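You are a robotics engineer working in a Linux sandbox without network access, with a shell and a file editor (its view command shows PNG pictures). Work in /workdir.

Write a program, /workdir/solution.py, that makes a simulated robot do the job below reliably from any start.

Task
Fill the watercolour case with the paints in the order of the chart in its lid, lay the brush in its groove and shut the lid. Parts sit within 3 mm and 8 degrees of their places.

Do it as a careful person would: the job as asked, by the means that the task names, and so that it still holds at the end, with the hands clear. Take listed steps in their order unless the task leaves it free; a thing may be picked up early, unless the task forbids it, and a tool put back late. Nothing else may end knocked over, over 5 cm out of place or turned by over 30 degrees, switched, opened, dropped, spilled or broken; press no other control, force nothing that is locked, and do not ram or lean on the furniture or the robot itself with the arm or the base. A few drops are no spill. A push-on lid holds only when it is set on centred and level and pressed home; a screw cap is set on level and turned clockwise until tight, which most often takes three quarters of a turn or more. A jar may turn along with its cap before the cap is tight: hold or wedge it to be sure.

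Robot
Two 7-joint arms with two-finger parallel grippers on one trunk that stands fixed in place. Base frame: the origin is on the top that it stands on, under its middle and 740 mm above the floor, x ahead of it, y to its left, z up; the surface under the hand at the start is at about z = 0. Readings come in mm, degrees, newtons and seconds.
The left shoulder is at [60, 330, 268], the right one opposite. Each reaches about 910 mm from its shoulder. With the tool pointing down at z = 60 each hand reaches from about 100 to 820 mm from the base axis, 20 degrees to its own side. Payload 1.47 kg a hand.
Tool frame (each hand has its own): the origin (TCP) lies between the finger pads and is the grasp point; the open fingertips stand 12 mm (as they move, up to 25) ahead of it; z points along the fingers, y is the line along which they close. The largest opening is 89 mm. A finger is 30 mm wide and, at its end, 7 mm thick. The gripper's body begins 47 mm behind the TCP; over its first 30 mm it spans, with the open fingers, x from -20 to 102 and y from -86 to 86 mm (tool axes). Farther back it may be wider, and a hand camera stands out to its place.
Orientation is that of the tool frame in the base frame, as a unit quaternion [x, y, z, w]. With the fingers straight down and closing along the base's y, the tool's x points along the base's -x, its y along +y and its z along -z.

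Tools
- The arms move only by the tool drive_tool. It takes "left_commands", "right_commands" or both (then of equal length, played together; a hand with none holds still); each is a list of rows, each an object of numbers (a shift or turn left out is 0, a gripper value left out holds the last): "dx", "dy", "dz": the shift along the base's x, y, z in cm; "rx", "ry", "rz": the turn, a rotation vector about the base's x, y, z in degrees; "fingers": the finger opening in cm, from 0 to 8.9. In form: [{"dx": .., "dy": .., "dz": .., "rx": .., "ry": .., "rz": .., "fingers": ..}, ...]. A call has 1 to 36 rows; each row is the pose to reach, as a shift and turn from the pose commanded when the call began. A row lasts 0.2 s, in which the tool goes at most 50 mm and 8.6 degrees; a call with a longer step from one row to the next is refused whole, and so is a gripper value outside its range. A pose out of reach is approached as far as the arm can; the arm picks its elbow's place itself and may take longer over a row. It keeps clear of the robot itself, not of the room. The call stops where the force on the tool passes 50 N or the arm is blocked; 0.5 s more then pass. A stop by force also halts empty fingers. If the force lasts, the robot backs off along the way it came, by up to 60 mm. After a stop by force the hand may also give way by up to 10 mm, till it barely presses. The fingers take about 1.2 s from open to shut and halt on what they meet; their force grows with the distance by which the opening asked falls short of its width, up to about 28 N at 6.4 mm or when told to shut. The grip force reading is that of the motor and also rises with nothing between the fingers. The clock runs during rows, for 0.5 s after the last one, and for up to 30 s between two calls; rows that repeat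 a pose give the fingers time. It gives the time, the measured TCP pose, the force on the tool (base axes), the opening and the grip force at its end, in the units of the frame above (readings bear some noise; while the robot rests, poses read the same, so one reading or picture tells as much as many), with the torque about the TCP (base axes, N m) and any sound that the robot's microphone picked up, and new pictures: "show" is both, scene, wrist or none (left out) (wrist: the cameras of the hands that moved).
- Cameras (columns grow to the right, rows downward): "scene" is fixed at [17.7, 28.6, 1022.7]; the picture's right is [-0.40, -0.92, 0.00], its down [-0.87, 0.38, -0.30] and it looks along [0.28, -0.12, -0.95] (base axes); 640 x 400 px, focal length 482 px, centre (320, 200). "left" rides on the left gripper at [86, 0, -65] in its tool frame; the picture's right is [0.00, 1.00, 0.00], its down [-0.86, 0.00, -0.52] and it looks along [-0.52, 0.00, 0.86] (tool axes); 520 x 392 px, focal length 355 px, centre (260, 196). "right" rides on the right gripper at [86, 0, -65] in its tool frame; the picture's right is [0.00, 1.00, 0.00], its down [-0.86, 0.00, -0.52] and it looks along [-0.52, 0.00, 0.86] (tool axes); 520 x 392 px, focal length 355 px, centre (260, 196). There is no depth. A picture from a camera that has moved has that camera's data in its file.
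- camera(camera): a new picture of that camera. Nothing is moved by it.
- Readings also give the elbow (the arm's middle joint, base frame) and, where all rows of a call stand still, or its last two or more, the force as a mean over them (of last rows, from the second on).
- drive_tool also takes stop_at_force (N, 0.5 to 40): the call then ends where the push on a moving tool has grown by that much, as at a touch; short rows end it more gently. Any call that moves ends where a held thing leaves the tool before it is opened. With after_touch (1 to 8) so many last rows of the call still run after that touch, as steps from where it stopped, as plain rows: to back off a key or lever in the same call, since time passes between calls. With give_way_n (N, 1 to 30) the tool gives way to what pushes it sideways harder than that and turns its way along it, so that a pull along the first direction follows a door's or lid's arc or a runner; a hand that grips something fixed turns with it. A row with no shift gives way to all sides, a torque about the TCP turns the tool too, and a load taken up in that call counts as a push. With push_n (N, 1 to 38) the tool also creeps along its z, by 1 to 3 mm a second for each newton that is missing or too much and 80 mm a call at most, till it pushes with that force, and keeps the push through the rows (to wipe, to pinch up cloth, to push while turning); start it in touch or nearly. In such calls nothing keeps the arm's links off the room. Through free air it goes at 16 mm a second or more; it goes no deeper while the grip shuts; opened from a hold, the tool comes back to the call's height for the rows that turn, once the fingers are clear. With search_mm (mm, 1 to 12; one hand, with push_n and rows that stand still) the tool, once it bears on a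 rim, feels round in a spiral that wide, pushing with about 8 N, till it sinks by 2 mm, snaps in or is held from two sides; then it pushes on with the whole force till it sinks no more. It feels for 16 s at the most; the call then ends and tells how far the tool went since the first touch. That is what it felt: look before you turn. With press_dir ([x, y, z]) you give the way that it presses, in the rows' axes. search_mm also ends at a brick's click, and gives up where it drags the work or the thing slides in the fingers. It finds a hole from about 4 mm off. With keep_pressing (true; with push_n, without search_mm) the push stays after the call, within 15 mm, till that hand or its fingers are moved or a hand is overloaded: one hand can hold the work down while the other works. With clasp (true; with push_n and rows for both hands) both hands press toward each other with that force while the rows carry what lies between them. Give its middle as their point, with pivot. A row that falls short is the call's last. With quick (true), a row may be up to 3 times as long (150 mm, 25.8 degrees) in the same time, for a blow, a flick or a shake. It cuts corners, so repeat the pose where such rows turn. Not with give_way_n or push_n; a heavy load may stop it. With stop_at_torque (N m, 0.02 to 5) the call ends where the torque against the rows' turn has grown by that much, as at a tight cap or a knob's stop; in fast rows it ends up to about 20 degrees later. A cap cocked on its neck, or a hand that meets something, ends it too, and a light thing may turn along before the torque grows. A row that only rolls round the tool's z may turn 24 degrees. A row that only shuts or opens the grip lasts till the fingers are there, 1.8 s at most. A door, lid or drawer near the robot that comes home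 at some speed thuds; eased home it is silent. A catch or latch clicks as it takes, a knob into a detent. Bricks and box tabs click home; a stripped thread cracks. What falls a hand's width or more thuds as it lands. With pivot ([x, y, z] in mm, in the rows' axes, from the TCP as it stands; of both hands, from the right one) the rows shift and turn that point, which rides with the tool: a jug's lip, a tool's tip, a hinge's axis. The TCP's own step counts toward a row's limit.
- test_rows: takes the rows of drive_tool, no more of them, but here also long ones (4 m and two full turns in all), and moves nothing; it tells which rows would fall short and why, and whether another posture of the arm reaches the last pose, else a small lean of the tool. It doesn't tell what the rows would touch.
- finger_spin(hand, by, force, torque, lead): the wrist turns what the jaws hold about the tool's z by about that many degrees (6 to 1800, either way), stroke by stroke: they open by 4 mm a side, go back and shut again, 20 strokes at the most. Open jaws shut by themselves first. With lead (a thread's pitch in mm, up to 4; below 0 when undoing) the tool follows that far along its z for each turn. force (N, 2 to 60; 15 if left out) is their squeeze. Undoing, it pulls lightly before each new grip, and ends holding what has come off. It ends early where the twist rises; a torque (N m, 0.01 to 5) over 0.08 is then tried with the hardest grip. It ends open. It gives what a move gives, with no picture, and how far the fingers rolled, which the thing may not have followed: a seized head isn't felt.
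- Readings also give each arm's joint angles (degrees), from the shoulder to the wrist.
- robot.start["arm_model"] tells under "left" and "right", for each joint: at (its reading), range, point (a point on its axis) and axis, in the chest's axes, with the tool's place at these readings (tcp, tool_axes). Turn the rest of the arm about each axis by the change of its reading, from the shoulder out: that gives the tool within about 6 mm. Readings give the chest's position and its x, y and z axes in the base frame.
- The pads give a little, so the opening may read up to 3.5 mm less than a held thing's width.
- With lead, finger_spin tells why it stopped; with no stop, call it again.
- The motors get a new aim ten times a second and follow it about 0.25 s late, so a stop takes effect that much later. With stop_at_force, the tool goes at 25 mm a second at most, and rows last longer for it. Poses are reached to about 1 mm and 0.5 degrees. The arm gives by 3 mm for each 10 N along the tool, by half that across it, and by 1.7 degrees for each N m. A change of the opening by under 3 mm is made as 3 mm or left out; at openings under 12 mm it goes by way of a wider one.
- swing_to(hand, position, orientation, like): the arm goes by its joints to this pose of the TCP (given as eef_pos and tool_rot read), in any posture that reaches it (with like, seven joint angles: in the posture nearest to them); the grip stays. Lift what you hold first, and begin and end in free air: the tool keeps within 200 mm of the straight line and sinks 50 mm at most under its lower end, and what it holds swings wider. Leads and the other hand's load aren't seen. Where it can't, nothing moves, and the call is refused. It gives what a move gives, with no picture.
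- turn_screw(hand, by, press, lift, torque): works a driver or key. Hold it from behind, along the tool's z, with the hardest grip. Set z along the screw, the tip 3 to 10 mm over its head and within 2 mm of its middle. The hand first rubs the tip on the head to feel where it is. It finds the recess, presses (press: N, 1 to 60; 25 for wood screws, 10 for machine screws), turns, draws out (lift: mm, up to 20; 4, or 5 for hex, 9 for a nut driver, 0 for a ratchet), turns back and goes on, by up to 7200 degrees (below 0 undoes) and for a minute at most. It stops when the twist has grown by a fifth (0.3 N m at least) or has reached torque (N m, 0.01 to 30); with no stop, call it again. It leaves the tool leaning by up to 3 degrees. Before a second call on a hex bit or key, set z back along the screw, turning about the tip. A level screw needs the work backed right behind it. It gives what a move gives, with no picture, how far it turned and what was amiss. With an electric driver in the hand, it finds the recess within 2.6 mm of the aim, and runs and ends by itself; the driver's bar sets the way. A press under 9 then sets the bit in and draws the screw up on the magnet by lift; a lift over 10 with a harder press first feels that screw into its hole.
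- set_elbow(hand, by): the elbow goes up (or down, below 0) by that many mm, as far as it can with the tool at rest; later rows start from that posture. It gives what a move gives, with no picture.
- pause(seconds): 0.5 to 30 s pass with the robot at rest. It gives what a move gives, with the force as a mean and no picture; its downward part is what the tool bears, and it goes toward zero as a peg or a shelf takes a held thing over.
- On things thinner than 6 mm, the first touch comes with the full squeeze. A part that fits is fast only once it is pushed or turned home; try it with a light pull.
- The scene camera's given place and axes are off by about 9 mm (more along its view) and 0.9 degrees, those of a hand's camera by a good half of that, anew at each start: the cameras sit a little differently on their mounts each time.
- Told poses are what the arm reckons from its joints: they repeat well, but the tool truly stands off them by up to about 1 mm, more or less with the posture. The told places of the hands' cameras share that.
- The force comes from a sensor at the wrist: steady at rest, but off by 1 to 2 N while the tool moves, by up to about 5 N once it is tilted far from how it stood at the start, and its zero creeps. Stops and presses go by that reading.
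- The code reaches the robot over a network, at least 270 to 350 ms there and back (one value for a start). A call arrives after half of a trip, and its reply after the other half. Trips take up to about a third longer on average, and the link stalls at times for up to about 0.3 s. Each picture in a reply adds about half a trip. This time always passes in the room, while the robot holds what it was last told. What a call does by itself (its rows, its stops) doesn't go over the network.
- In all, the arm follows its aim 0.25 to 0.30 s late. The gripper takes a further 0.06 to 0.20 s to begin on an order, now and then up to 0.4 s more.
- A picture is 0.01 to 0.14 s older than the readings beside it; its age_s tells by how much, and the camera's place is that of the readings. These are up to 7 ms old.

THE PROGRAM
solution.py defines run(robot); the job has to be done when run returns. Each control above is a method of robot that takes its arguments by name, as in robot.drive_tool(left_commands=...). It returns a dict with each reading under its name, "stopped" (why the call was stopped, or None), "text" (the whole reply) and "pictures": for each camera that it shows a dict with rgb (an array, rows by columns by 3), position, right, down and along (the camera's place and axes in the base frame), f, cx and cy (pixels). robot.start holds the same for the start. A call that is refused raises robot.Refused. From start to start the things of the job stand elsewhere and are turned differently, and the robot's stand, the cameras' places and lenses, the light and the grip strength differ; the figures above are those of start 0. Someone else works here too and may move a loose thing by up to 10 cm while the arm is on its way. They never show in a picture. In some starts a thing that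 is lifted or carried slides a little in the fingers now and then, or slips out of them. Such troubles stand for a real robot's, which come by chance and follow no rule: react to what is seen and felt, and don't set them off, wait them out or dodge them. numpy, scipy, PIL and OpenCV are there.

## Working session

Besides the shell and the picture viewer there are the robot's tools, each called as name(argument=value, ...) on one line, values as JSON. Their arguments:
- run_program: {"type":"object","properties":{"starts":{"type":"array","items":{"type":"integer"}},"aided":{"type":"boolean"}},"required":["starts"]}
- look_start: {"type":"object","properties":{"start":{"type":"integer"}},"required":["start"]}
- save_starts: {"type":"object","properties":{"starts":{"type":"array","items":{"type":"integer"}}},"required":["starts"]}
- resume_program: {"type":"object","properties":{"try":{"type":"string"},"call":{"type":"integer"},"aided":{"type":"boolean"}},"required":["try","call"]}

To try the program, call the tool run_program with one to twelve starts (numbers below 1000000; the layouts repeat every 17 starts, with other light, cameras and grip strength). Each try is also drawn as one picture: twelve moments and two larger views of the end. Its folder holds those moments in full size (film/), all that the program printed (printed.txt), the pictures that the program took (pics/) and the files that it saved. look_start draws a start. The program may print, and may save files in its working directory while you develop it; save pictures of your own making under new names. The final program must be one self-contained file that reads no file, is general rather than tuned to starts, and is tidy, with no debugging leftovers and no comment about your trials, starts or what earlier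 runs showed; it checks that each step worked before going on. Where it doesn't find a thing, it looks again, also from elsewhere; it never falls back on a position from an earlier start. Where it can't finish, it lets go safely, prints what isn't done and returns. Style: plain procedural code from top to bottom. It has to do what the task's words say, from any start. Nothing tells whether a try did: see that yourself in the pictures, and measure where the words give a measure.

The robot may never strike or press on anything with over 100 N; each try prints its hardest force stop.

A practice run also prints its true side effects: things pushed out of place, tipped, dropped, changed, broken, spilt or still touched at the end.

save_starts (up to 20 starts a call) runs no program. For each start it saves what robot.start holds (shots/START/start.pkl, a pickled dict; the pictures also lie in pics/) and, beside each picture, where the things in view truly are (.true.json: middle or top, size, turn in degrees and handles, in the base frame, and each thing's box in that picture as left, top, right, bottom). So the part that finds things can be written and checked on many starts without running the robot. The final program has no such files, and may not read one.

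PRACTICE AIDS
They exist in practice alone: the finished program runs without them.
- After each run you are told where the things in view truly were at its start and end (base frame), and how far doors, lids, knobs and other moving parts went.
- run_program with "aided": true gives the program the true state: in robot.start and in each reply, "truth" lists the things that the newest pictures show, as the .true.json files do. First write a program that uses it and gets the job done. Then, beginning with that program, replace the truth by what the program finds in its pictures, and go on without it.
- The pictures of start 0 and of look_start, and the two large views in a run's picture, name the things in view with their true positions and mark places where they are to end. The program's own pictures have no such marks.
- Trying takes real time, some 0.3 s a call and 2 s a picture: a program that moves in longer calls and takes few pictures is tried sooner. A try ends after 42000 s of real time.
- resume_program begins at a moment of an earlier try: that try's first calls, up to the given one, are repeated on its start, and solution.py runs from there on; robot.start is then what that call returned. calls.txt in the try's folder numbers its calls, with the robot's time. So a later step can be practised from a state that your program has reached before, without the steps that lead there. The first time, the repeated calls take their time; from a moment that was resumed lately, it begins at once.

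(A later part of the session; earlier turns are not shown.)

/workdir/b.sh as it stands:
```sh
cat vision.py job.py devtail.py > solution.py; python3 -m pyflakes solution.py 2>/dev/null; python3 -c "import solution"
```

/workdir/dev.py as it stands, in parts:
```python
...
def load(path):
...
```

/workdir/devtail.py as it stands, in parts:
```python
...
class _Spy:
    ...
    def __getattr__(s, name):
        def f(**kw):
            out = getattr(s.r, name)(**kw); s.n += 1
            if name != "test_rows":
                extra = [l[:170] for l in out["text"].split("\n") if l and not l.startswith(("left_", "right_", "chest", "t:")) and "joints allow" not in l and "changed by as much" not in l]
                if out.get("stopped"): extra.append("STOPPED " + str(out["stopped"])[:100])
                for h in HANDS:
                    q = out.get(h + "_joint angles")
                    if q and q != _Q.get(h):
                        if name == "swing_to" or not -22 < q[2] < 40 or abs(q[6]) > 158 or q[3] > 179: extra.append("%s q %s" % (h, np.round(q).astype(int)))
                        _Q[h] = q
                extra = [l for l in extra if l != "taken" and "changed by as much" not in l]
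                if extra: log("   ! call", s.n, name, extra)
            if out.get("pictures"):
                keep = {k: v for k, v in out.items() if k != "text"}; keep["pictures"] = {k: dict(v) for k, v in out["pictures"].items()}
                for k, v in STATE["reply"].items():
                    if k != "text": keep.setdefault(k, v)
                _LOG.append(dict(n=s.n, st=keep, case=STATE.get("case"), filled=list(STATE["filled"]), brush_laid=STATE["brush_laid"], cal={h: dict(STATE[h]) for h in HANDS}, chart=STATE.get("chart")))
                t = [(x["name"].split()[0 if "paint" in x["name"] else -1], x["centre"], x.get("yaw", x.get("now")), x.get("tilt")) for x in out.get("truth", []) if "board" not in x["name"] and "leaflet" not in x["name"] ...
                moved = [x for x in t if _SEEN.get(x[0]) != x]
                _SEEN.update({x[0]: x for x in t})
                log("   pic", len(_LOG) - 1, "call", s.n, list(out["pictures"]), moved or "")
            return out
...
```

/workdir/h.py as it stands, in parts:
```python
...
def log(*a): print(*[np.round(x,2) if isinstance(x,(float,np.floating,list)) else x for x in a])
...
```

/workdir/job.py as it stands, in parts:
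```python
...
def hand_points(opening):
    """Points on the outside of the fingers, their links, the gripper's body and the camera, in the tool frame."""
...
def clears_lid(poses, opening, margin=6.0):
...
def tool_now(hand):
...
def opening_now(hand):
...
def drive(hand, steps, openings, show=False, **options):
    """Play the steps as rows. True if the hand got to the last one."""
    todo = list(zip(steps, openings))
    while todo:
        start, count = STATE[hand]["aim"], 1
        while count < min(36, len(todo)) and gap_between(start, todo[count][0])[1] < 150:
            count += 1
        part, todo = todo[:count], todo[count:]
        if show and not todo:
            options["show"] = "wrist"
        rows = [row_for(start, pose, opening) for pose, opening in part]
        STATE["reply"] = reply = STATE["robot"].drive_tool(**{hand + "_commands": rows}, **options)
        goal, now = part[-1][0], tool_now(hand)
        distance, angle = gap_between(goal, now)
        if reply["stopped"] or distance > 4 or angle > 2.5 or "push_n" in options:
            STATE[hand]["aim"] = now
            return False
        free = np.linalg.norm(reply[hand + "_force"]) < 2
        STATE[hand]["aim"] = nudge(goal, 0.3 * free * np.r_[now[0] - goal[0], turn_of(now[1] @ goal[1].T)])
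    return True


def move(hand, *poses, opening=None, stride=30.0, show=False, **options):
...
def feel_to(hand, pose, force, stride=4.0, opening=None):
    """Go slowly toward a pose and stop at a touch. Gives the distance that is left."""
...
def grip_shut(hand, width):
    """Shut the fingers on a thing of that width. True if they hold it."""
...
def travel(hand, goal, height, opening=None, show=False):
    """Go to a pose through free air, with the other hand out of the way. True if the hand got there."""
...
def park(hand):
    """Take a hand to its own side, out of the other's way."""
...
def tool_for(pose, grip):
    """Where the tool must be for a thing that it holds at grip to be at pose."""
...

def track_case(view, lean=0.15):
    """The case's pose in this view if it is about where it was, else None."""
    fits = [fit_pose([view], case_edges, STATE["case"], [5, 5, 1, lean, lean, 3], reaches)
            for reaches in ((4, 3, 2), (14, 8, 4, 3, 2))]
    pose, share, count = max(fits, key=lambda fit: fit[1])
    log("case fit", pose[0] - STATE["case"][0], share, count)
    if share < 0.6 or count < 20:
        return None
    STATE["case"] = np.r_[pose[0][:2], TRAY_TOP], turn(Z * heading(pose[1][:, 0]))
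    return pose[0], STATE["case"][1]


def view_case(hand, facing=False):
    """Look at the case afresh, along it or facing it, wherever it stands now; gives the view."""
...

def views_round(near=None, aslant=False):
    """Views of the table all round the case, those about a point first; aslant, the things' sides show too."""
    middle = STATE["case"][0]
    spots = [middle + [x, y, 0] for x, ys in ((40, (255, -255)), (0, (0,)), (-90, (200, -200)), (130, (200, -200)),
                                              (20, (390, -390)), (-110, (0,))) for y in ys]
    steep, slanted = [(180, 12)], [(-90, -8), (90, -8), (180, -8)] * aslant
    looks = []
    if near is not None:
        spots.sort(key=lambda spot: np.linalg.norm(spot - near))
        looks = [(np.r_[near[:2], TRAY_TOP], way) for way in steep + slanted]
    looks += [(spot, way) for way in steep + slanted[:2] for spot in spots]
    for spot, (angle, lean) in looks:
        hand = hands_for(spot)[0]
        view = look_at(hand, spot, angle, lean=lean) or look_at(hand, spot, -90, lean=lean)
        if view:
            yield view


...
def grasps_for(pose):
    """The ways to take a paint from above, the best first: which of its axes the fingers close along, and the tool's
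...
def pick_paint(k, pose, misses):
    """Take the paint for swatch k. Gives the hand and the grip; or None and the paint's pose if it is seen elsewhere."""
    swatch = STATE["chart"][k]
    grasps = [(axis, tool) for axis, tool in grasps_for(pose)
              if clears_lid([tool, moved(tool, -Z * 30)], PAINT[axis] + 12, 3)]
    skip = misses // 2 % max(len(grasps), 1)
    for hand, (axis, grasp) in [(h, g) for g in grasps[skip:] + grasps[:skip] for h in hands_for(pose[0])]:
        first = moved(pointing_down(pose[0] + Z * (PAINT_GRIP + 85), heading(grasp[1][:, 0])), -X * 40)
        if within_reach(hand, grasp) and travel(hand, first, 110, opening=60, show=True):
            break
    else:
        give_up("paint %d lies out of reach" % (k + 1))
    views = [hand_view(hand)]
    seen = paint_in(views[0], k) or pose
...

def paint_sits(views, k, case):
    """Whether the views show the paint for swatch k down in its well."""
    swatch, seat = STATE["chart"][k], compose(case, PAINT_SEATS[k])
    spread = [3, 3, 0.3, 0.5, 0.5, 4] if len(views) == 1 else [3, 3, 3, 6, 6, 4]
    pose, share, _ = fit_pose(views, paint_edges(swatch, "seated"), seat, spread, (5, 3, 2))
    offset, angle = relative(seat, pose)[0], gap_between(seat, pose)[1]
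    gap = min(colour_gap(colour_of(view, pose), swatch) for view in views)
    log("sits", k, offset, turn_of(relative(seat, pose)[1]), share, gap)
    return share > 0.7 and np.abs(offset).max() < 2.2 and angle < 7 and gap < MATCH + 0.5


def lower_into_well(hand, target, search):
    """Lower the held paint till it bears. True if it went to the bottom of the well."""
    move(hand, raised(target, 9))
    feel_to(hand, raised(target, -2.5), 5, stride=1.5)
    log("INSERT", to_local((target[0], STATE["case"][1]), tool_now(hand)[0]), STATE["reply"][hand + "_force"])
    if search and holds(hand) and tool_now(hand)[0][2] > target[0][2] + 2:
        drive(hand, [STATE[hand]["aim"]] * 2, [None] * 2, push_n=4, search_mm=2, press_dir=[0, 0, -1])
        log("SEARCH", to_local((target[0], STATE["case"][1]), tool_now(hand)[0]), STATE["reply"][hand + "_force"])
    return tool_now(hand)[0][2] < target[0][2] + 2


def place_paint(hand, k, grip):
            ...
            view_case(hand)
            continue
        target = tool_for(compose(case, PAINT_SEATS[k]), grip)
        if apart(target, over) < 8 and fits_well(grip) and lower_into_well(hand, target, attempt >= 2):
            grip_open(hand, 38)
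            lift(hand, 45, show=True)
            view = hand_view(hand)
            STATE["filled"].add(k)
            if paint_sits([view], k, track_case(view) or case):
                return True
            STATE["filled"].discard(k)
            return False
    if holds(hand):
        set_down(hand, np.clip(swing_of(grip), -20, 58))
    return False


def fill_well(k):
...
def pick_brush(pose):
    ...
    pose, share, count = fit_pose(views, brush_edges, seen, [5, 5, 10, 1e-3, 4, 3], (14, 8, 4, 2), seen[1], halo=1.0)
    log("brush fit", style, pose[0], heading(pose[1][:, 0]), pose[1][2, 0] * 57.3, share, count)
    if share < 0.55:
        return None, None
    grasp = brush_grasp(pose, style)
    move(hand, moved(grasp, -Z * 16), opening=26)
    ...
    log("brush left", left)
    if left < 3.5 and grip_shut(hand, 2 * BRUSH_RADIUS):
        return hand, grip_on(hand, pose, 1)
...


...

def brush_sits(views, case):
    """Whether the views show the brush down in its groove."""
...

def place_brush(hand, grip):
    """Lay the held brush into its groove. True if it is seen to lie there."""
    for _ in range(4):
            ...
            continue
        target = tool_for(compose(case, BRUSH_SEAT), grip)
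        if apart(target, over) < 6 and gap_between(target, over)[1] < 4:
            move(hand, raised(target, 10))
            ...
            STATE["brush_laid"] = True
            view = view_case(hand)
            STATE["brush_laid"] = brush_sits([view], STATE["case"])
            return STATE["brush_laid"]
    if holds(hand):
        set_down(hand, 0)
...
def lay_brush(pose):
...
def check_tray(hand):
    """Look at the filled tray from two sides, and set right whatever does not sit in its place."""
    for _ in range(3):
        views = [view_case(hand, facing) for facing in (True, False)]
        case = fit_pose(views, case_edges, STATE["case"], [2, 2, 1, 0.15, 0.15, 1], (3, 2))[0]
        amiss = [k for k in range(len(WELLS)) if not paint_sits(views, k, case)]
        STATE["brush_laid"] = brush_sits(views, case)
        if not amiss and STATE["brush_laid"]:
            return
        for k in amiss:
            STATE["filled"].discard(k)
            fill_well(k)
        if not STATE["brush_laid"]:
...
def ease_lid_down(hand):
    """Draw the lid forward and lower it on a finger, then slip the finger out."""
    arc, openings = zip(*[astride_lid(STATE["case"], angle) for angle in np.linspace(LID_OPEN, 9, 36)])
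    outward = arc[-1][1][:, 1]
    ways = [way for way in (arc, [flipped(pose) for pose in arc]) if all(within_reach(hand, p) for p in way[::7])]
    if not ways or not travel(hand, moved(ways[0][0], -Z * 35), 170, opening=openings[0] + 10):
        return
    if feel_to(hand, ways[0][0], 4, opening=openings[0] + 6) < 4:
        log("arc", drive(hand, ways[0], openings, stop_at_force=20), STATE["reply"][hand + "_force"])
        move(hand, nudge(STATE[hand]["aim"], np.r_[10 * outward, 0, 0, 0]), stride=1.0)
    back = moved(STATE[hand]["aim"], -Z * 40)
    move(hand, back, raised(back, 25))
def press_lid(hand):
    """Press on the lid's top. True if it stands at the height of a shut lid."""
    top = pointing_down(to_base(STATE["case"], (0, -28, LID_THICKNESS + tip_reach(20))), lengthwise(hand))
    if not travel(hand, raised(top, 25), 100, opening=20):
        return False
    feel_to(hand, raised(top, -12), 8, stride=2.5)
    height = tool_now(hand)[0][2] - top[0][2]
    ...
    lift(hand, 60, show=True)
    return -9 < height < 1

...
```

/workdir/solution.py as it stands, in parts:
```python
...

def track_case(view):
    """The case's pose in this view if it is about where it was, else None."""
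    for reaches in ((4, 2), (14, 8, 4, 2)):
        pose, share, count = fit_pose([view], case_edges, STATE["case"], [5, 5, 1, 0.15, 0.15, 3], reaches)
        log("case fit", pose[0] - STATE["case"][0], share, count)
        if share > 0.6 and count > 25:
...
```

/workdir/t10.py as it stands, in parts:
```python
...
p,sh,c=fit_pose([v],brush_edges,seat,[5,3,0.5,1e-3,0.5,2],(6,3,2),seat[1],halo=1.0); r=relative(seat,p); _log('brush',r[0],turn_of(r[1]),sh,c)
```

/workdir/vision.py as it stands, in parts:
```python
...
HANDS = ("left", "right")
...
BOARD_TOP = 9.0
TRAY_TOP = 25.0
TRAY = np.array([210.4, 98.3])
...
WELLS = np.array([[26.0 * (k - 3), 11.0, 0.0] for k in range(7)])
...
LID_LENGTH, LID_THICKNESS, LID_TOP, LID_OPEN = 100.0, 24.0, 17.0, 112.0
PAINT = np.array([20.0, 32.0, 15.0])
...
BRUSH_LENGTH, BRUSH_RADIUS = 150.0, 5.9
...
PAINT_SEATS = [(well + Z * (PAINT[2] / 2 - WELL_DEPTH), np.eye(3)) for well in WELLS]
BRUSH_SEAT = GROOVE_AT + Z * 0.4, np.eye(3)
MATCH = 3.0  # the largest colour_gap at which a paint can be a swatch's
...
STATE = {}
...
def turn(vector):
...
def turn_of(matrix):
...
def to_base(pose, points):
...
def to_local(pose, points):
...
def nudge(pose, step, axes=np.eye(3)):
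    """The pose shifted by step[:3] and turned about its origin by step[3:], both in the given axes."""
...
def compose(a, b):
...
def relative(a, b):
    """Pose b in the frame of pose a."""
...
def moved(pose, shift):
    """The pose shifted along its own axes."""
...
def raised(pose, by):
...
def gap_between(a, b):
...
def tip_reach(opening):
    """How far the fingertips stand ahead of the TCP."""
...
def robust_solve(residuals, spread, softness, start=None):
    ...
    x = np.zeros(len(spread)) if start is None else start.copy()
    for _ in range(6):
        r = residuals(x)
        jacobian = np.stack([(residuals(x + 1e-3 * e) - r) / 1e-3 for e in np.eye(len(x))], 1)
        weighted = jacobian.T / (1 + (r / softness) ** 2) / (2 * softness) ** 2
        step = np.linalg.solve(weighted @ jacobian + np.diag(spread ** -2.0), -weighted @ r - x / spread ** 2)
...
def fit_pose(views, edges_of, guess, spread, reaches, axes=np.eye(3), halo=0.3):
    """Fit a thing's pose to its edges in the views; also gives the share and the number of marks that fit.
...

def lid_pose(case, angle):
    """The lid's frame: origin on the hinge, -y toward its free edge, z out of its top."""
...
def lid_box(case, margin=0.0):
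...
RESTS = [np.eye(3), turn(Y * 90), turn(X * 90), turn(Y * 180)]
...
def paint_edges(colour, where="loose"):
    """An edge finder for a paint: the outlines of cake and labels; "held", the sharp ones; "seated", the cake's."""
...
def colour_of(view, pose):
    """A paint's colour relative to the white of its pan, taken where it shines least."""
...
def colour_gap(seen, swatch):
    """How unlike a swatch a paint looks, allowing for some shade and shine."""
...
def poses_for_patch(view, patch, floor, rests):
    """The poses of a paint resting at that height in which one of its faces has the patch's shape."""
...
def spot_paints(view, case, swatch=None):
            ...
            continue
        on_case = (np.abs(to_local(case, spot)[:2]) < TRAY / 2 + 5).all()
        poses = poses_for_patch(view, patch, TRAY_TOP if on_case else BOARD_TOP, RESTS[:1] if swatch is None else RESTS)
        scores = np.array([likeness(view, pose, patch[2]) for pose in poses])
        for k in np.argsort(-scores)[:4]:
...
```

```bash
cd /workdir && python3 - <<'EOF'
j=open('job.py').read()
def cut(a,b,new):
    global j
    i=j.index(a); k=j.index(b,i)
    j=j[:i]+new+j[k:]
def rep(a,b):
    global j
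    assert j.count(a)==1,(a,j.count(a))
    j=j.replace(a,b)
rep("def track_case(view, lean=0.15):","def track_case(view):")
rep("[5, 5, 1, lean, lean, 3], reaches)\n            for reaches","[5, 5, 1, 0.15, 0.15, 3], reaches)\n            for reaches")
rep('''def views_round(near=None, aslant=False):''','''def look_over_tray(hand):
    """Two looks at the tray from different sides: each a view, and the case's pose as that view shows it."""
    views = [view_case(hand, facing) for facing in (True, False)]
    return [(view, fit_pose([view], case_edges, STATE["case"], [5, 5, 3, 1, 1, 3], (6, 4, 2))[0]) for view in views]


def views_round(near=None, aslant=False):''')
cut("def paint_sits(views, k, case):","def lower_into_well(",'''def off_seat(view, case, k):
    """The pose, relative to its seat, in which a view shows the paint for swatch k; None if it is not about there."""
    seat, edges_of = compose(case, PAINT_SEATS[k]), paint_edges(STATE["chart"][k], "seated")
    pose, share, _ = fit_pose([view], edges_of, seat, [3, 3, 0.3, 0.5, 0.5, 4], (5, 3, 2))
    log("off seat", k, relative(seat, pose)[0], turn_of(relative(seat, pose)[1]), share)
    return relative(seat, pose) if share > 0.7 else None


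def paint_sits(looks, k):
    """Whether the looks show the paint for swatch k down in its well."""
    gaps = []
    for view, case in looks:
        off = off_seat(view, case, k)
        if not off or np.linalg.norm(off[0]) > 2 or np.linalg.norm(turn_of(off[1])) > 5:
            return False
        gaps.append(colour_gap(colour_of(view, compose(compose(case, PAINT_SEATS[k]), off)), STATE["chart"][k]))
    log("sits", k, gaps)
    return min(gaps) < MATCH


''')
rep('''            if paint_sits([view], k, track_case(view) or case):
                return True''','''            if paint_sits([(view, track_case(view) or case)], k) or paint_sits(look_over_tray(hand), k):
                return True''')
cut("def brush_sits(views, case):","def place_brush(",'''def brush_sits(looks):
    """Whether the looks show the brush down in its groove."""
    for view, case in looks:
        seat = compose(case, BRUSH_SEAT)
        pose, share, _ = fit_pose([view], brush_edges, seat, [5, 3, 0.3, 1e-3, 0.3, 2], (8, 4, 2), seat[1], halo=1.0)
        x, y, _ = to_local(seat, pose[0])
        log("brush sits", relative(seat, pose)[0], turn_of(relative(seat, pose)[1]), share)
        if share < 0.5 or abs(x) > 2.9 or abs(y) > 1.7 or gap_between(seat, pose)[1] > 2:
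            return False
    return True


''')
rep('''        target = tool_for(compose(case, BRUSH_SEAT), grip)
''','''        slides = [off[0][0] for k in STATE["filled"] for off in [off_seat(view, case, k)] if off]
        target = tool_for(compose(moved(case, X * np.median(slides or 0)), BRUSH_SEAT), grip)
''')
rep('''            view = view_case(hand)
            STATE["brush_laid"] = brush_sits([view], STATE["case"])
            return STATE["brush_laid"]
''','''            return True
''')
rep('''"""Lay the held brush into its groove. True if it is seen to lie there."""''','''"""Lay the held brush into its groove. True if it was let go there."""''')
cut('''        views = [view_case(hand, facing) for facing in (True, False)]
        case = fit_pose(views''','''        if not amiss and''','''        looks = look_over_tray(hand)
        amiss = [k for k in range(len(WELLS)) if not paint_sits(looks, k)]
        STATE["brush_laid"] = brush_sits(looks)
''')
rep('''        for k in amiss:
            STATE["filled"].discard(k)
            fill_well(k)''','''        STATE["filled"] -= set(amiss)
        for k in amiss:
            fill_well(k)''')
rep('''    if left < 3.5 and grip_shut(hand, 2 * BRUSH_RADIUS):''','''    if left < 6 and grip_shut(hand, 2 * BRUSH_RADIUS):''')
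rep("(0, -28, LID_THICKNESS + tip_reach(20))","(0, -28, LID_TOP + tip_reach(20))")
rep("feel_to(hand, raised(top, -12), 8, stride=2.5)","feel_to(hand, raised(top, -5), 8, stride=2.5)")
rep("return -9 < height < 1","return abs(height) < 2.5")
rep("if not travel(hand, raised(top, 25), 100, opening=20):","if not travel(hand, raised(top, 30), 100, opening=20):")
open('job.py','w').write(j)
EOF
cat > t25.py <<'EOF'
exec(open('h.py').read())
STATE['case']=(np.array([300.,-110,25]),turn(Z*-90))
for k in (0,3):
  pose=compose(STATE['case'],PAINT_SEATS[k])
  for axis,tool in grasps_for(pose):
    print(k,axis,[(op,m) for op in (6,8,10,12) for m in (0,1,2,3) if clears_lid([tool, moved(tool,-Z*30)],PAINT[axis]+op,m)])
EOF
python3 t25.py
```

```text
0 1 []
0 1 []
0 0 [(6, 0), (6, 1), (6, 2), (6, 3), (8, 0), (8, 1), (8, 2), (8, 3), (10, 0), (10, 1), (10, 2), (10, 3), (12, 0), (12, 1), (12, 2), (12, 3)]
0 0 []
3 1 []
3 1 []
3 0 [(6, 0), (6, 1), (6, 2), (6, 3), (8, 0), (8, 1), (8, 2), (8, 3), (10, 0), (10, 1), (10, 2), (10, 3), (12, 0), (12, 1), (12, 2), (12, 3)]
3 0 []
```

```bash
cd /workdir && cat > t25.py <<'EOF'
exec(open('h.py').read())
STATE['case']=(np.array([300.,-110,25]),turn(Z*-90))
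pose=compose(STATE['case'],PAINT_SEATS[3])
axis,tool=grasps_for(pose)[0]
lid,low,high=lid_box(STATE['case'])
for op in (32,38,44):
  for up in (0,10,20,30,45):
    hp=hand_points(op); p=to_local(lid,to_base(moved(tool,-Z*up),hp))
    d=np.minimum(p-low,high-p).min(1); i=d.argmax()
    print(op,up,d[i].round(1),hp[i],p[i])
EOF
python3 t25.py; ls runs/021_start12/film
```

```text
32 0 0.7 [-12.  -66.2 -37.1] [-12.   -68.13   0.73]
32 10 -3.0 [-12.  -66.2 -37.1] [-12.   -77.41  -3.02]
32 20 -6.8 [-12.  -66.2 -37.1] [-12.   -86.68  -6.76]
32 30 -10.5 [-12.  -66.2 -37.1] [-12.   -95.95 -10.51]
32 45 -16.1 [-12.  -66.2 -37.1] [ -12.   -109.86  -16.13]
38 0 2.5 [-12.   -68.3  -37.65] [-12.   -69.43   2.47]
38 10 -1.3 [-12.   -68.3  -37.65] [-12.   -78.7   -1.28]
38 20 -5.0 [-12.   -68.3  -37.65] [-12.   -87.97  -5.02]
38 30 -8.8 [-12.   -68.3  -37.65] [-12.   -97.25  -8.77]
38 45 -14.4 [-12.   -68.3  -37.65] [ -12.   -111.15  -14.39]
44 0 4.2 [-12.  -70.4 -38.2] [-12.   -70.73   4.21]
44 10 0.5 [-12.  -70.4 -38.2] [-12.   -80.     0.47]
44 20 -3.3 [-12.  -70.4 -38.2] [-12.   -89.27  -3.28]
44 30 -7.0 [-12.  -70.4 -38.2] [-12.   -98.54  -7.03]
44 45 -12.6 [-12.  -70.4 -38.2] [ -12.   -112.45  -12.65]
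00_0s.png
01_20s.png
02_47s.png
03_65s.png
04_90s.png
05_114s.png
06_144s.png
07_182s.png
08_227s.png
09_271s.png
10_338s.png
11_412s.png
```

```bash
cd /workdir && python3 - <<'EOF'
j=open('job.py').read()
def rep(a,b):
    global j
    assert j.count(a)==1,(a,j.count(a))
    j=j.replace(a,b)
rep('''    grasps = [(axis, tool) for axis, tool in grasps_for(pose)
              if clears_lid([tool, moved(tool, -Z * 30)], PAINT[axis] + 12, 3)]
''','''    margin = -5 if over_tray(STATE["case"], pose[0]) else 3  # there the fingers' links fit into the lid's hollow
    grasps = [(axis, tool) for axis, tool in grasps_for(pose)
              if clears_lid([tool, moved(tool, -Z * 30)], PAINT[axis] + 12, margin)]
''')
rep('''        move(hand, nudge(STATE[hand]["aim"], np.r_[10 * outward, 0, 0, 0]), stride=1.0)
''','''        move(hand, moved(STATE[hand]["aim"], 4 * outward), stride=1.0)
        log("ease", feel_to(hand, raised(STATE[hand]["aim"], -6), 2.5, stride=0.7), STATE["reply"][hand + "_force"])
        move(hand, moved(STATE[hand]["aim"], 8 * outward), stride=0.7)
''')
rep('''    outward = arc[-1][1][:, 1]
''','')
rep('''    if feel_to(hand, ways[0][0], 4, opening=openings[0] + 6) < 4:
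''','''    if feel_to(hand, ways[0][0], 4, opening=openings[0] + 6) < 4:
        outward = ways[0][-1][1].T @ arc[-1][1][:, 1]
''')
open('job.py','w').write(j)
v=open('vision.py').read()
a='''        on_case = (np.abs(to_local(case, spot)[:2]) < TRAY / 2 + 5).all()
        poses = poses_for_patch(view, patch, TRAY_TOP if on_case else BOARD_TOP, RESTS[:1] if swatch is None else RESTS)
'''
assert a in v
v=v.replace(a,'''        floor = TRAY_TOP if over_tray(case, spot) else BOARD_TOP
        poses = poses_for_patch(view, patch, floor, RESTS[:1] if swatch is None else RESTS)
''')
v=v.replace('''def lid_pose(case, angle):''','''def over_tray(case, point):
    return (np.abs(to_local(case, point)[:2]) < TRAY / 2 + 5).all()


def lid_pose(case, angle):''')
open('vision.py','w').write(v)
EOF
cat > mkresume.py <<'EOF'
# usage: mkresume.py run pic snippet_file
import sys,pickle,base64,re
run,pic,snip=sys.argv[1],int(sys.argv[2]),open(sys.argv[3]).read()
L=pickle.load(open('runs/%s/log.pkl'%run,'rb')); e=L[pic]
def plain(x):
    import numpy as np
    if isinstance(x,np.ndarray): return ('arr',x.tolist())
    if isinstance(x,dict): return {k:plain(v) for k,v in x.items()}
    if isinstance(x,tuple): return ('tup',[plain(v) for v in x])
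    if isinstance(x,np.generic): return x.item()
    return x
st=dict(case=e['case'],middle=e['case'][0],chart=e['chart'],brush_laid=e['brush_laid'],filled=list(e['filled']),**e['cal'])
code='''
def _un(x):
    if isinstance(x,dict): return {k:_un(v) for k,v in x.items()}
    if isinstance(x,tuple): return np.array(x[1]) if x[0]=='arr' else tuple(_un(v) for v in x[1])
    return x
def run(robot):
    STATE.clear(); STATE.update(_un(%r))
    STATE.update(robot=robot, reply=robot.start, chest=np.array(robot.start["chest position"], float), places={})
    STATE["filled"]=set(STATE["filled"])
    for hand in HANDS:
        STATE[hand]["aim"]=tool_now(hand); STATE[hand]["white"]=STATE[hand]["white"].astype(np.float32)
%s
'''%(plain(st),''.join('    '+l+'\n' for l in snip.split('\n')))
open('solution.py','w').write(open('vision.py').read()+open('job.py').read()+code+open('devtail.py').read())
print('resume at call',e['n'])
EOF
grep -n "pic " runs/021_start12/log.txt | tail -4 | cut -c1-100; tail -20 runs/021_start12/calls.txt | cut -c1-150
```

```text
341: 358.8    pic 48 call 175 ['right'] [('brush', [267.0, -116.0, 25.0], -87.0, 45)]
349: 369.7    pic 49 call 179 ['left'] 
355: 376.9    pic 50 call 182 ['left'] 
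376: 404.0    pic 51 call 190 ['left'] [('brush', [267.0, -116.0, 25.0], -88.0, 45), ('lid', [298.0,
174 358.8 s drive_tool
175 360.9 s drive_tool
176 364.4 s drive_tool
177 366.4 s drive_tool
178 369.7 s drive_tool
179 371.8 s drive_tool
180 375.1 s drive_tool
181 376.9 s drive_tool
182 378.8 s drive_tool
183 382.5 s drive_tool
184 385.1 s drive_tool
185 393.6 s drive_tool
186 396.5 s drive_tool
187 398.0 s drive_tool
188 400.1 s drive_tool
189 404.0 s drive_tool
190 405.6 s drive_tool
191 409.4 s drive_tool
192 411.0 s swing_to
193 412.1 s drive_tool
```

```bash
cd /workdir && cat > snip.txt <<'EOF'
check_tray("left")
ease_lid_down("left")
log(press_lid("left"))
park("left")
EOF
python3 mkresume.py 021_start12 50 snip.txt
```

```text
resume at call 182
```

resume_program(try="021_start12", call=182, aided=true)

```text
start 12: the program ran to its end; ended at 427 s after 17 calls; force stops 0; side effects: none; picture: runs/022_start12/film.png
truly, at the start (base frame, mm): watercolour case middle [298.0, -115.0, 17.0], turned -88.0 degrees; yellow paint block middle [289.0, 182.0, 17.0], turned -84.0 degrees; orange paint block middle [326.0, -314.0, 17.0], turned -102.0 degrees; red paint block middle [383.0, 147.0, 17.0], turned -76.0 degrees; purple paint block middle [391.0, -405.0, 17.0], turned -93.0 degrees; blue paint block middle [379.0, 206.0, 17.0], turned -85.0 degrees; green paint block middle [283.0, 107.0, 17.0], turned -102.0 degrees; brown paint block middle [396.0, -285.0, 17.0], turned -76.0 degrees; travel brush middle [255.0, -344.0, 23.0], turned -91.0 degrees; leaflet middle [607.0, -99.0, 133.0], turned -90.0 degrees; watercolour case lid middle [379.0, -112.0, 68.0], turned to 112.0 degrees (shut 0.0, open 112.0); pink paint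 block middle [378.0, 87.0, 17.0], turned -93.0 degrees; black craft board middle [333.0, -114.0, 5.0], turned -88.0 degrees; teal paint block middle [400.0, -343.0, 17.0], turned -83.0 degrees; black craft board middle [341.0, -344.0, 11.0], turned -90.0 degrees; black craft board middle [338.0, 147.0, 5.0], turned -90.0 degrees
truly, at the end (base frame, mm): watercolour case middle [298.0, -115.0, 17.0], turned -88.0 degrees; black craft board middle [338.0, 147.0, 5.0], turned -90.0 degrees; teal paint block middle [400.0, -343.0, 17.0], turned -83.0 degrees; black craft board middle [341.0, -344.0, 11.0], turned -90.0 degrees; pink paint block middle [378.0, 87.0, 17.0], turned -93.0 degrees; watercolour case lid middle [298.0, -115.0, 37.0], turned to -0.0 degrees (shut 0.0, open 112.0); black craft board middle [333.0, -114.0, 5.0], turned -88.0 degrees; leaflet middle [607.0, -99.0, 133.0], turned -90.0 degrees
truly, parts that move: watercolour case lid turns from 0 (shut) to 112 (open) degrees: 112 at the start, -0 to 112 on the way, -0 at the end
```

```bash
cd /workdir; grep -v hardest runs/022_start12/log.txt | cut -c1-200
```

```text
 378.8    ! call 1 drive_tool ['head pan, tilt: [-13.0, 62.2]', 'right q [ 10 -31 -27 150 -16  59  74]']
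 380.8    ! call 2 drive_tool ['head pan, tilt: [-13.0, 62.2]']
 382.7    ! call 3 drive_tool ['head pan, tilt: [-13.0, 62.2]', 'right q [ 10 -31 -27 150 -16  59  74]']
 382.7    pic 0 call 3 ['left'] [('case', [298.0, -115.0, 17.0], -88.0, 0), ('yellow', [306.0, -37.0, 27.0], -88.0, 0), ('orange', [307.0, -63.0, 27.0], -88.0, 0), ('red', [308.0, -89.0, 27.0], -88.0,
 384.5 view case 0.75 [ 298. -116.   25.]
 384.5 case fit [-0.17 -0.13  0.25] 0.99 79
 384.5    ! call 4 drive_tool ['head pan, tilt: [-13.0, 62.2]']
 387.7    ! call 5 drive_tool ['head pan, tilt: [-13.0, 62.2]']
 389.5    ! call 6 drive_tool ['head pan, tilt: [-13.0, 62.2]', 'right q [ 10 -31 -27 150 -16  59  74]']
 389.5    pic 1 call 6 ['left'] 
 391.4 view case 0.78 [ 298. -116.   25.]
 391.4 case fit [0.03 0.23 0.31] 1.00 122
 391.4 off seat 0 [ 0.4  -0.32 -0.04] [-0.12 -0.01 -0.16] 1.00
 391.4 off seat 0 [ 0.47  0.11 -0.01] [ 0.01 -0.19  0.78] 1.00
 391.4 sits 0 [1.26 0.89]
 391.4 off seat 1 [ 0.14  0.08 -0.03] [-0.02 -0.02  0.13] 1.00
 391.4 off seat 1 [ 0.38  0.36 -0.01] [ 0.01 -0.21  0.  ] 1.00
 391.4 sits 1 [0.53 0.66]
 391.4 off seat 2 [ 0.6  -0.32 -0.04] [-0.16  0.02 -0.42] 1.00
 391.4 off seat 2 [ 0.85 -0.02 -0.02] [ 0.02 -0.16 -0.2 ] 1.00
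 391.4 sits 2 [0.68 0.8 ]
 391.4 off seat 3 [ 0.02 -0.08 -0.03] [-0.06  0.03  0.18] 1.00
 391.4 off seat 3 [ 0.23  0.17 -0.02] [ 0.01 -0.07  0.  ] 1.00
 391.4 sits 3 [0.97 1.22]
 391.4 off seat 4 [ 0.28 -0.72 -0.03] [-0.03 -0.   -0.58] 1.00
 391.4 off seat 4 [ 0.49 -0.51 -0.  ] [ 0.02 -0.13 -0.55] 1.00
 391.4 sits 4 [0.97 1.1 ]
 391.4 off seat 5 [-0.35 -0.35 -0.02] [ 0.03  0.04 -0.04] 1.00
 391.4 off seat 5 [-0.17 -0.13  0.01] [ 0.01 -0.04 -0.24] 1.00
 391.4 sits 5 [1.1  3.26]
 391.4 off seat 6 [-0.36  0.04 -0.02] [-0.04  0.03 -0.19] 1.00
 391.4 off seat 6 [-0.44  0.31  0.  ] [-0.02  0.01 -0.39] 1.00
 391.4 sits 6 [0.79 2.9 ]
 391.4 brush sits [0.6  0.16 0.02] [0.   0.1  0.19] 0.79
 391.4 brush sits [0.93 0.28 0.07] [-0.    0.12  0.63] 0.67
 391.4    ! call 7 drive_tool ['head pan, tilt: [-13.0, 62.2]']
 394.8    ! call 8 drive_tool ['head pan, tilt: [-13.0, 62.2]']
 397.5    ! call 9 drive_tool ['head pan, tilt: [-13.0, 62.2]']
 406.2 arc True [-0.4 -0.2 -0.6]
 406.2    ! call 10 drive_tool ['head pan, tilt: [-13.0, 62.2]']
 408.1    ! call 11 drive_tool ['head pan, tilt: [-13.0, 62.2]']
 410.4 ease 2.62 [-0.3  0.1  0.2]
 410.4    ! call 12 drive_tool ['head pan, tilt: [-13.0, 62.2]', 'heard: thud']
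 413.6    ! call 13 drive_tool ['head pan, tilt: [-13.0, 62.2]']
 415.1    ! call 14 drive_tool ['head pan, tilt: [-13.0, 62.2]']
 417.2    ! call 15 drive_tool ['head pan, tilt: [-13.0, 62.2]']
 421.1 lid top 0.20 [0.2 0.2 0.5]
 421.1    ! call 16 drive_tool ['head pan, tilt: [-13.0, 62.2]']
 421.1    pic 2 call 16 ['left'] [('lid', [298.0, -115.0, 37.0], -0.0, None)]
 422.6 True
 422.6    ! call 17 drive_tool ['head pan, tilt: [-13.0, 62.2]']
```

```bash
cd /workdir && ls runs/022_start12/pics runs/022_start12/film; python3 - <<'EOF'
import cv2,glob,numpy as np
ims=[cv2.imread(f) for f in sorted(glob.glob('/workdir/runs/022_start12/pics/*left.png'))]
print(len(ims))
cv2.imwrite('/tmp/a.png',cv2.resize(np.hstack([ims[-3],ims[-1]]),None,fx=1.7,fy=1.7,interpolation=cv2.INTER_CUBIC))
EOF
```

```text
runs/022_start12/film:
00_0s.png
01_29s.png
02_53s.png
03_71s.png
04_96s.png
05_121s.png
06_152s.png
07_192s.png
08_239s.png
09_286s.png
10_356s.png
11_427s.png

runs/022_start12/pics:
222_left.json
222_left.png
225_left.json
225_left.png
228_left.json
228_left.png
240_left.json
240_left.png
4
```

View /tmp/a.png

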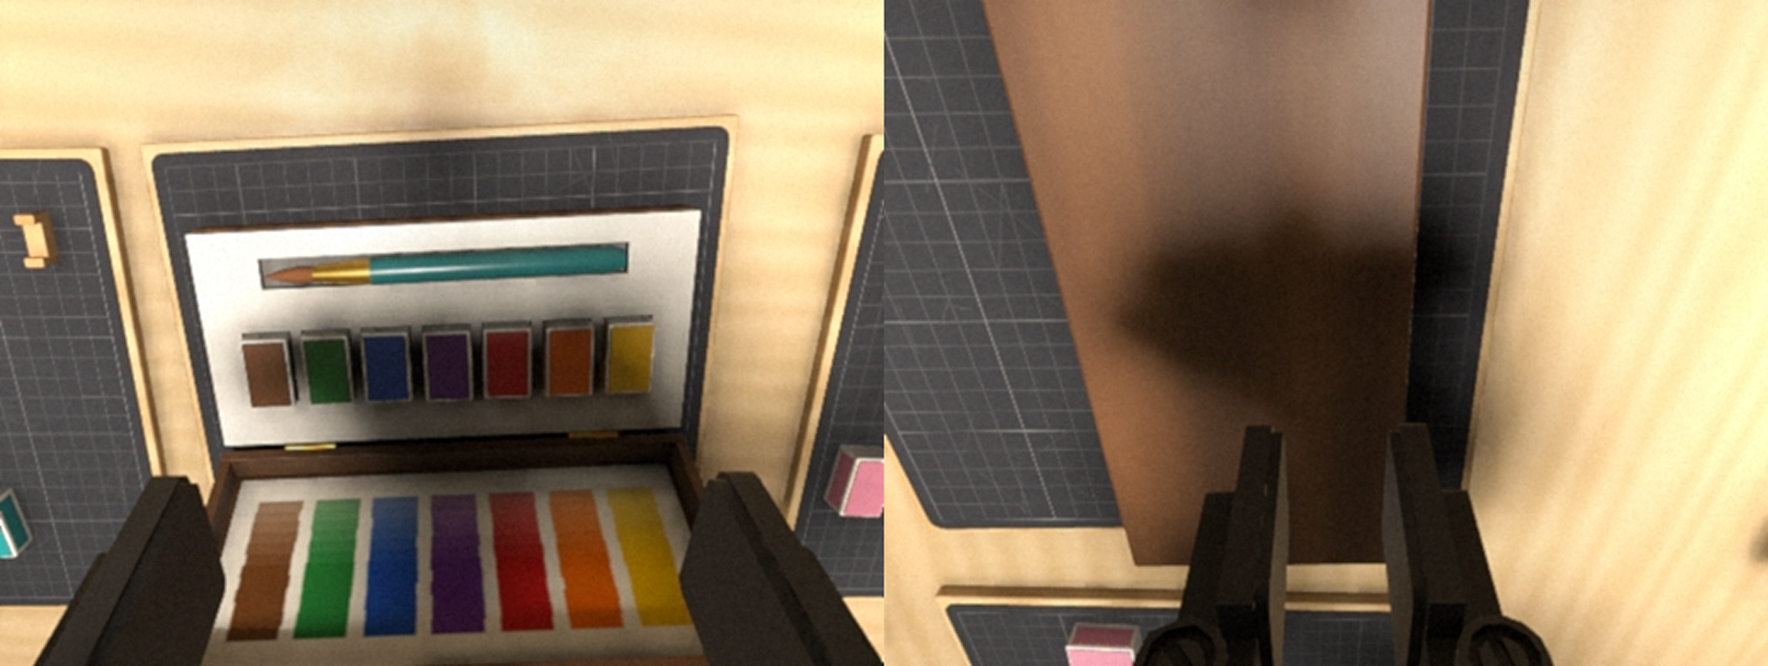

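```bash
cd /workdir && python3 - <<'EOF'
j=open('job.py').read()
a='''        move(hand, moved(STATE[hand]["aim"], 4 * outward), stride=1.0)
'''
assert a in j
j=j.replace(a,'')
a='''        move(hand, moved(STATE[hand]["aim"], 8 * outward), stride=0.7)
'''
assert a in j
j=j.replace(a,'''        for _ in range(6):
            move(hand, moved(STATE[hand]["aim"], 2 * outward), stride=0.5)
            log("out", to_local(STATE["case"], to_base(tool_now(hand), outward * opening_now(hand) / 2 + Z * tip_reach(opening_now(hand)))), STATE["reply"][hand + "_force"])
''')
open('job.py','w').write(j)
d=open('devtail.py').read()
d=d.replace('"chest", "t:")','"chest", "t:", "head pan")')
open('devtail.py','w').write(d)
EOF
cat > snip.txt <<'EOF'
view_case("left")
ease_lid_down("left")
log(press_lid("left"))
park("left")
EOF
python3 mkresume.py 021_start12 50 snip.txt
```

```text
resume at call 182
```

resume_program(try="021_start12", call=182, aided=true)

```text
start 12: the program ran to its end; ended at 421 s after 16 calls; force stops 0; side effects: none; picture: runs/023_start12/film.png
truly, at the start (base frame, mm): watercolour case middle [298.0, -115.0, 17.0], turned -88.0 degrees; yellow paint block middle [289.0, 182.0, 17.0], turned -84.0 degrees; orange paint block middle [326.0, -314.0, 17.0], turned -102.0 degrees; red paint block middle [383.0, 147.0, 17.0], turned -76.0 degrees; purple paint block middle [391.0, -405.0, 17.0], turned -93.0 degrees; blue paint block middle [379.0, 206.0, 17.0], turned -85.0 degrees; green paint block middle [283.0, 107.0, 17.0], turned -102.0 degrees; brown paint block middle [396.0, -285.0, 17.0], turned -76.0 degrees; travel brush middle [255.0, -344.0, 23.0], turned -91.0 degrees; leaflet middle [607.0, -99.0, 133.0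], turned -90.0 degrees; watercolour case lid middle [379.0, -112.0, 68.0], turned to 112.0 degrees (shut 0.0, open 112.0); pink paint block middle [378.0, 87.0, 17.0], turned -93.0 degrees; black craft board middle [333.0, -114.0, 5.0], turned -88.0 degrees; teal paint block middle [400.0, -343.0, 17.0], turned -83.0 degrees; black craft board middle [341.0, -344.0, 11.0], turned -90.0 degrees; black craft board middle [338.0, 147.0, 5.0], turned -90.0 degrees
truly, at the end (base frame, mm): watercolour case middle [298.0, -115.0, 17.0], turned -88.0 degrees; black craft board middle [338.0, 147.0, 5.0], turned -90.0 degrees; teal paint block middle [400.0, -343.0, 17.0], turned -83.0 degrees; black craft board middle [341.0, -344.0, 11.0], turned -90.0 degrees; pink paint block middle [378.0, 87.0, 17.0], turned -93.0 degrees; watercolour case lid middle [298.0, -115.0, 37.0], turned to -0.0 degrees (shut 0.0, open 112.0); black craft board middle [333.0, -114.0, 5.0], turned -88.0 degrees; leaflet middle [607.0, -99.0, 133.0], turned -90.0 degrees
truly, parts that move: watercolour case lid turns from 0 (shut) to 112 (open) degrees: 112 at the start, -0 to 112 on the way, -0 at the end
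```

```bash
cd /workdir; grep -v hardest runs/023_start12/log.txt | cut -c1-200
```

```text
 378.8    ! call 1 drive_tool ['right q [ 10 -31 -27 150 -16  59  74]']
 378.8    pic 0 call 1 ['left'] [('case', [298.0, -115.0, 17.0], -88.0, 0), ('yellow', [306.0, -37.0, 27.0], -88.0, 0), ('orange', [307.0, -63.0, 27.0], -88.0, 0), ('red', [308.0, -89.0, 27.0], -88.0,
 380.2 view case 0.78 [ 298. -116.   25.]
 380.2 case fit [-0.1   0.14  0.12] 1.00 122
 383.5    ! call 3 drive_tool ['right q [ 10 -31 -27 150 -16  59  74]']
 394.7 arc True [-1.3  0.2 -0.1]
 397.3 ease 2.01 [0.  0.1 0.5]
 399.1 out [ -0.23 -44.84   2.5 ] [ 0.9 -0.3  1.5]
 400.7 out [ -0.05 -47.66   0.83] [-0.1  0.8  1.5]
 402.4 out [ -0.35 -48.9   -0.88] [-0.6 -0.3 -0.3]
 404.1 out [ -0.27 -49.69  -1.59] [ 0.2  0.2 -0.2]
 405.8 out [  0.18 -51.01  -2.59] [ 0.3  0.  -0.2]
 407.6 out [  0.69 -53.43  -3.79] [0.5 0.2 0.2]
 415.4 lid top 0.10 [0.3 0.7 0.3]
 415.4    pic 1 call 15 ['left'] [('brush', [268.0, -116.0, 25.0], -88.0, 42), ('lid', [298.0, -115.0, 37.0], -0.0, None)]
 416.8 True
```

```bash
cd /workdir && python3 - <<'EOF'
j=open('job.py').read()
i=j.index("        for _ in range(6):\n            move(hand, moved(STATE[hand][\"aim\"], 2 * outward)")
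k=j.index("    back = moved(STATE[hand][\"aim\"], -Z * 40)")
j=j[:i]+'''        move(hand, moved(STATE[hand]["aim"], 13 * outward), stride=0.5)
'''+j[k:]
j=j.replace('"""Draw the lid forward and lower it on a finger, then slip the finger out."""','"""Draw the lid forward, lower it on a finger till that meets the tray, then slip the finger out."""')
open('job.py','w').write(j)
EOF
cat > snip.txt <<'EOF'
view_case("left")
for k in (3, 0, 6):
    STATE["filled"].discard(k)
    fill_well(k)
STATE["brush_laid"] = False
lay_brush(None)
check_tray("left")
ease_lid_down("left")
log(press_lid("left"))
park("left")
EOF
python3 mkresume.py 021_start12 50 snip.txt
```

```text
resume at call 182
```

resume_program(try="021_start12", call=182, aided=true)

```text
start 12: the program ran to its end; ended at 1030 s after 323 calls; force stops 0; side effects: none; picture: runs/024_start12/film.png
truly, at the start (base frame, mm): watercolour case middle [298.0, -115.0, 17.0], turned -88.0 degrees; yellow paint block middle [289.0, 182.0, 17.0], turned -84.0 degrees; orange paint block middle [326.0, -314.0, 17.0], turned -102.0 degrees; red paint block middle [383.0, 147.0, 17.0], turned -76.0 degrees; purple paint block middle [391.0, -405.0, 17.0], turned -93.0 degrees; blue paint block middle [379.0, 206.0, 17.0], turned -85.0 degrees; green paint block middle [283.0, 107.0, 17.0], turned -102.0 degrees; brown paint block middle [396.0, -285.0, 17.0], turned -76.0 degrees; travel brush middle [255.0, -344.0, 23.0], turned -91.0 degrees; leaflet middle [607.0, -99.0, 133.0], turned -90.0 degrees; watercolour case lid middle [379.0, -112.0, 68.0], turned to 112.0 degrees (shut 0.0, open 112.0); pink paint block middle [378.0, 87.0, 17.0], turned -93.0 degrees; black craft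 board middle [333.0, -114.0, 5.0], turned -88.0 degrees; teal paint block middle [400.0, -343.0, 17.0], turned -83.0 degrees; black craft board middle [341.0, -344.0, 11.0], turned -90.0 degrees; black craft board middle [338.0, 147.0, 5.0], turned -90.0 degrees
truly, at the end (base frame, mm): watercolour case middle [299.0, -115.0, 17.0], turned -88.0 degrees; black craft board middle [338.0, 147.0, 5.0], turned -90.0 degrees; teal paint block middle [400.0, -343.0, 17.0], turned -83.0 degrees; black craft board middle [341.0, -344.0, 11.0], turned -90.0 degrees; pink paint block middle [378.0, 87.0, 17.0], turned -93.0 degrees; watercolour case lid middle [299.0, -115.0, 37.0], turned to -0.0 degrees (shut 0.0, open 112.0); black craft board middle [333.0, -114.0, 5.0], turned -88.0 degrees; leaflet middle [607.0, -99.0, 133.0], turned -90.0 degrees
truly, parts that move: watercolour case lid turns from 0 (shut) to 112 (open) degrees: 112 at the start, -0 to 112 on the way, -0 at the end
```

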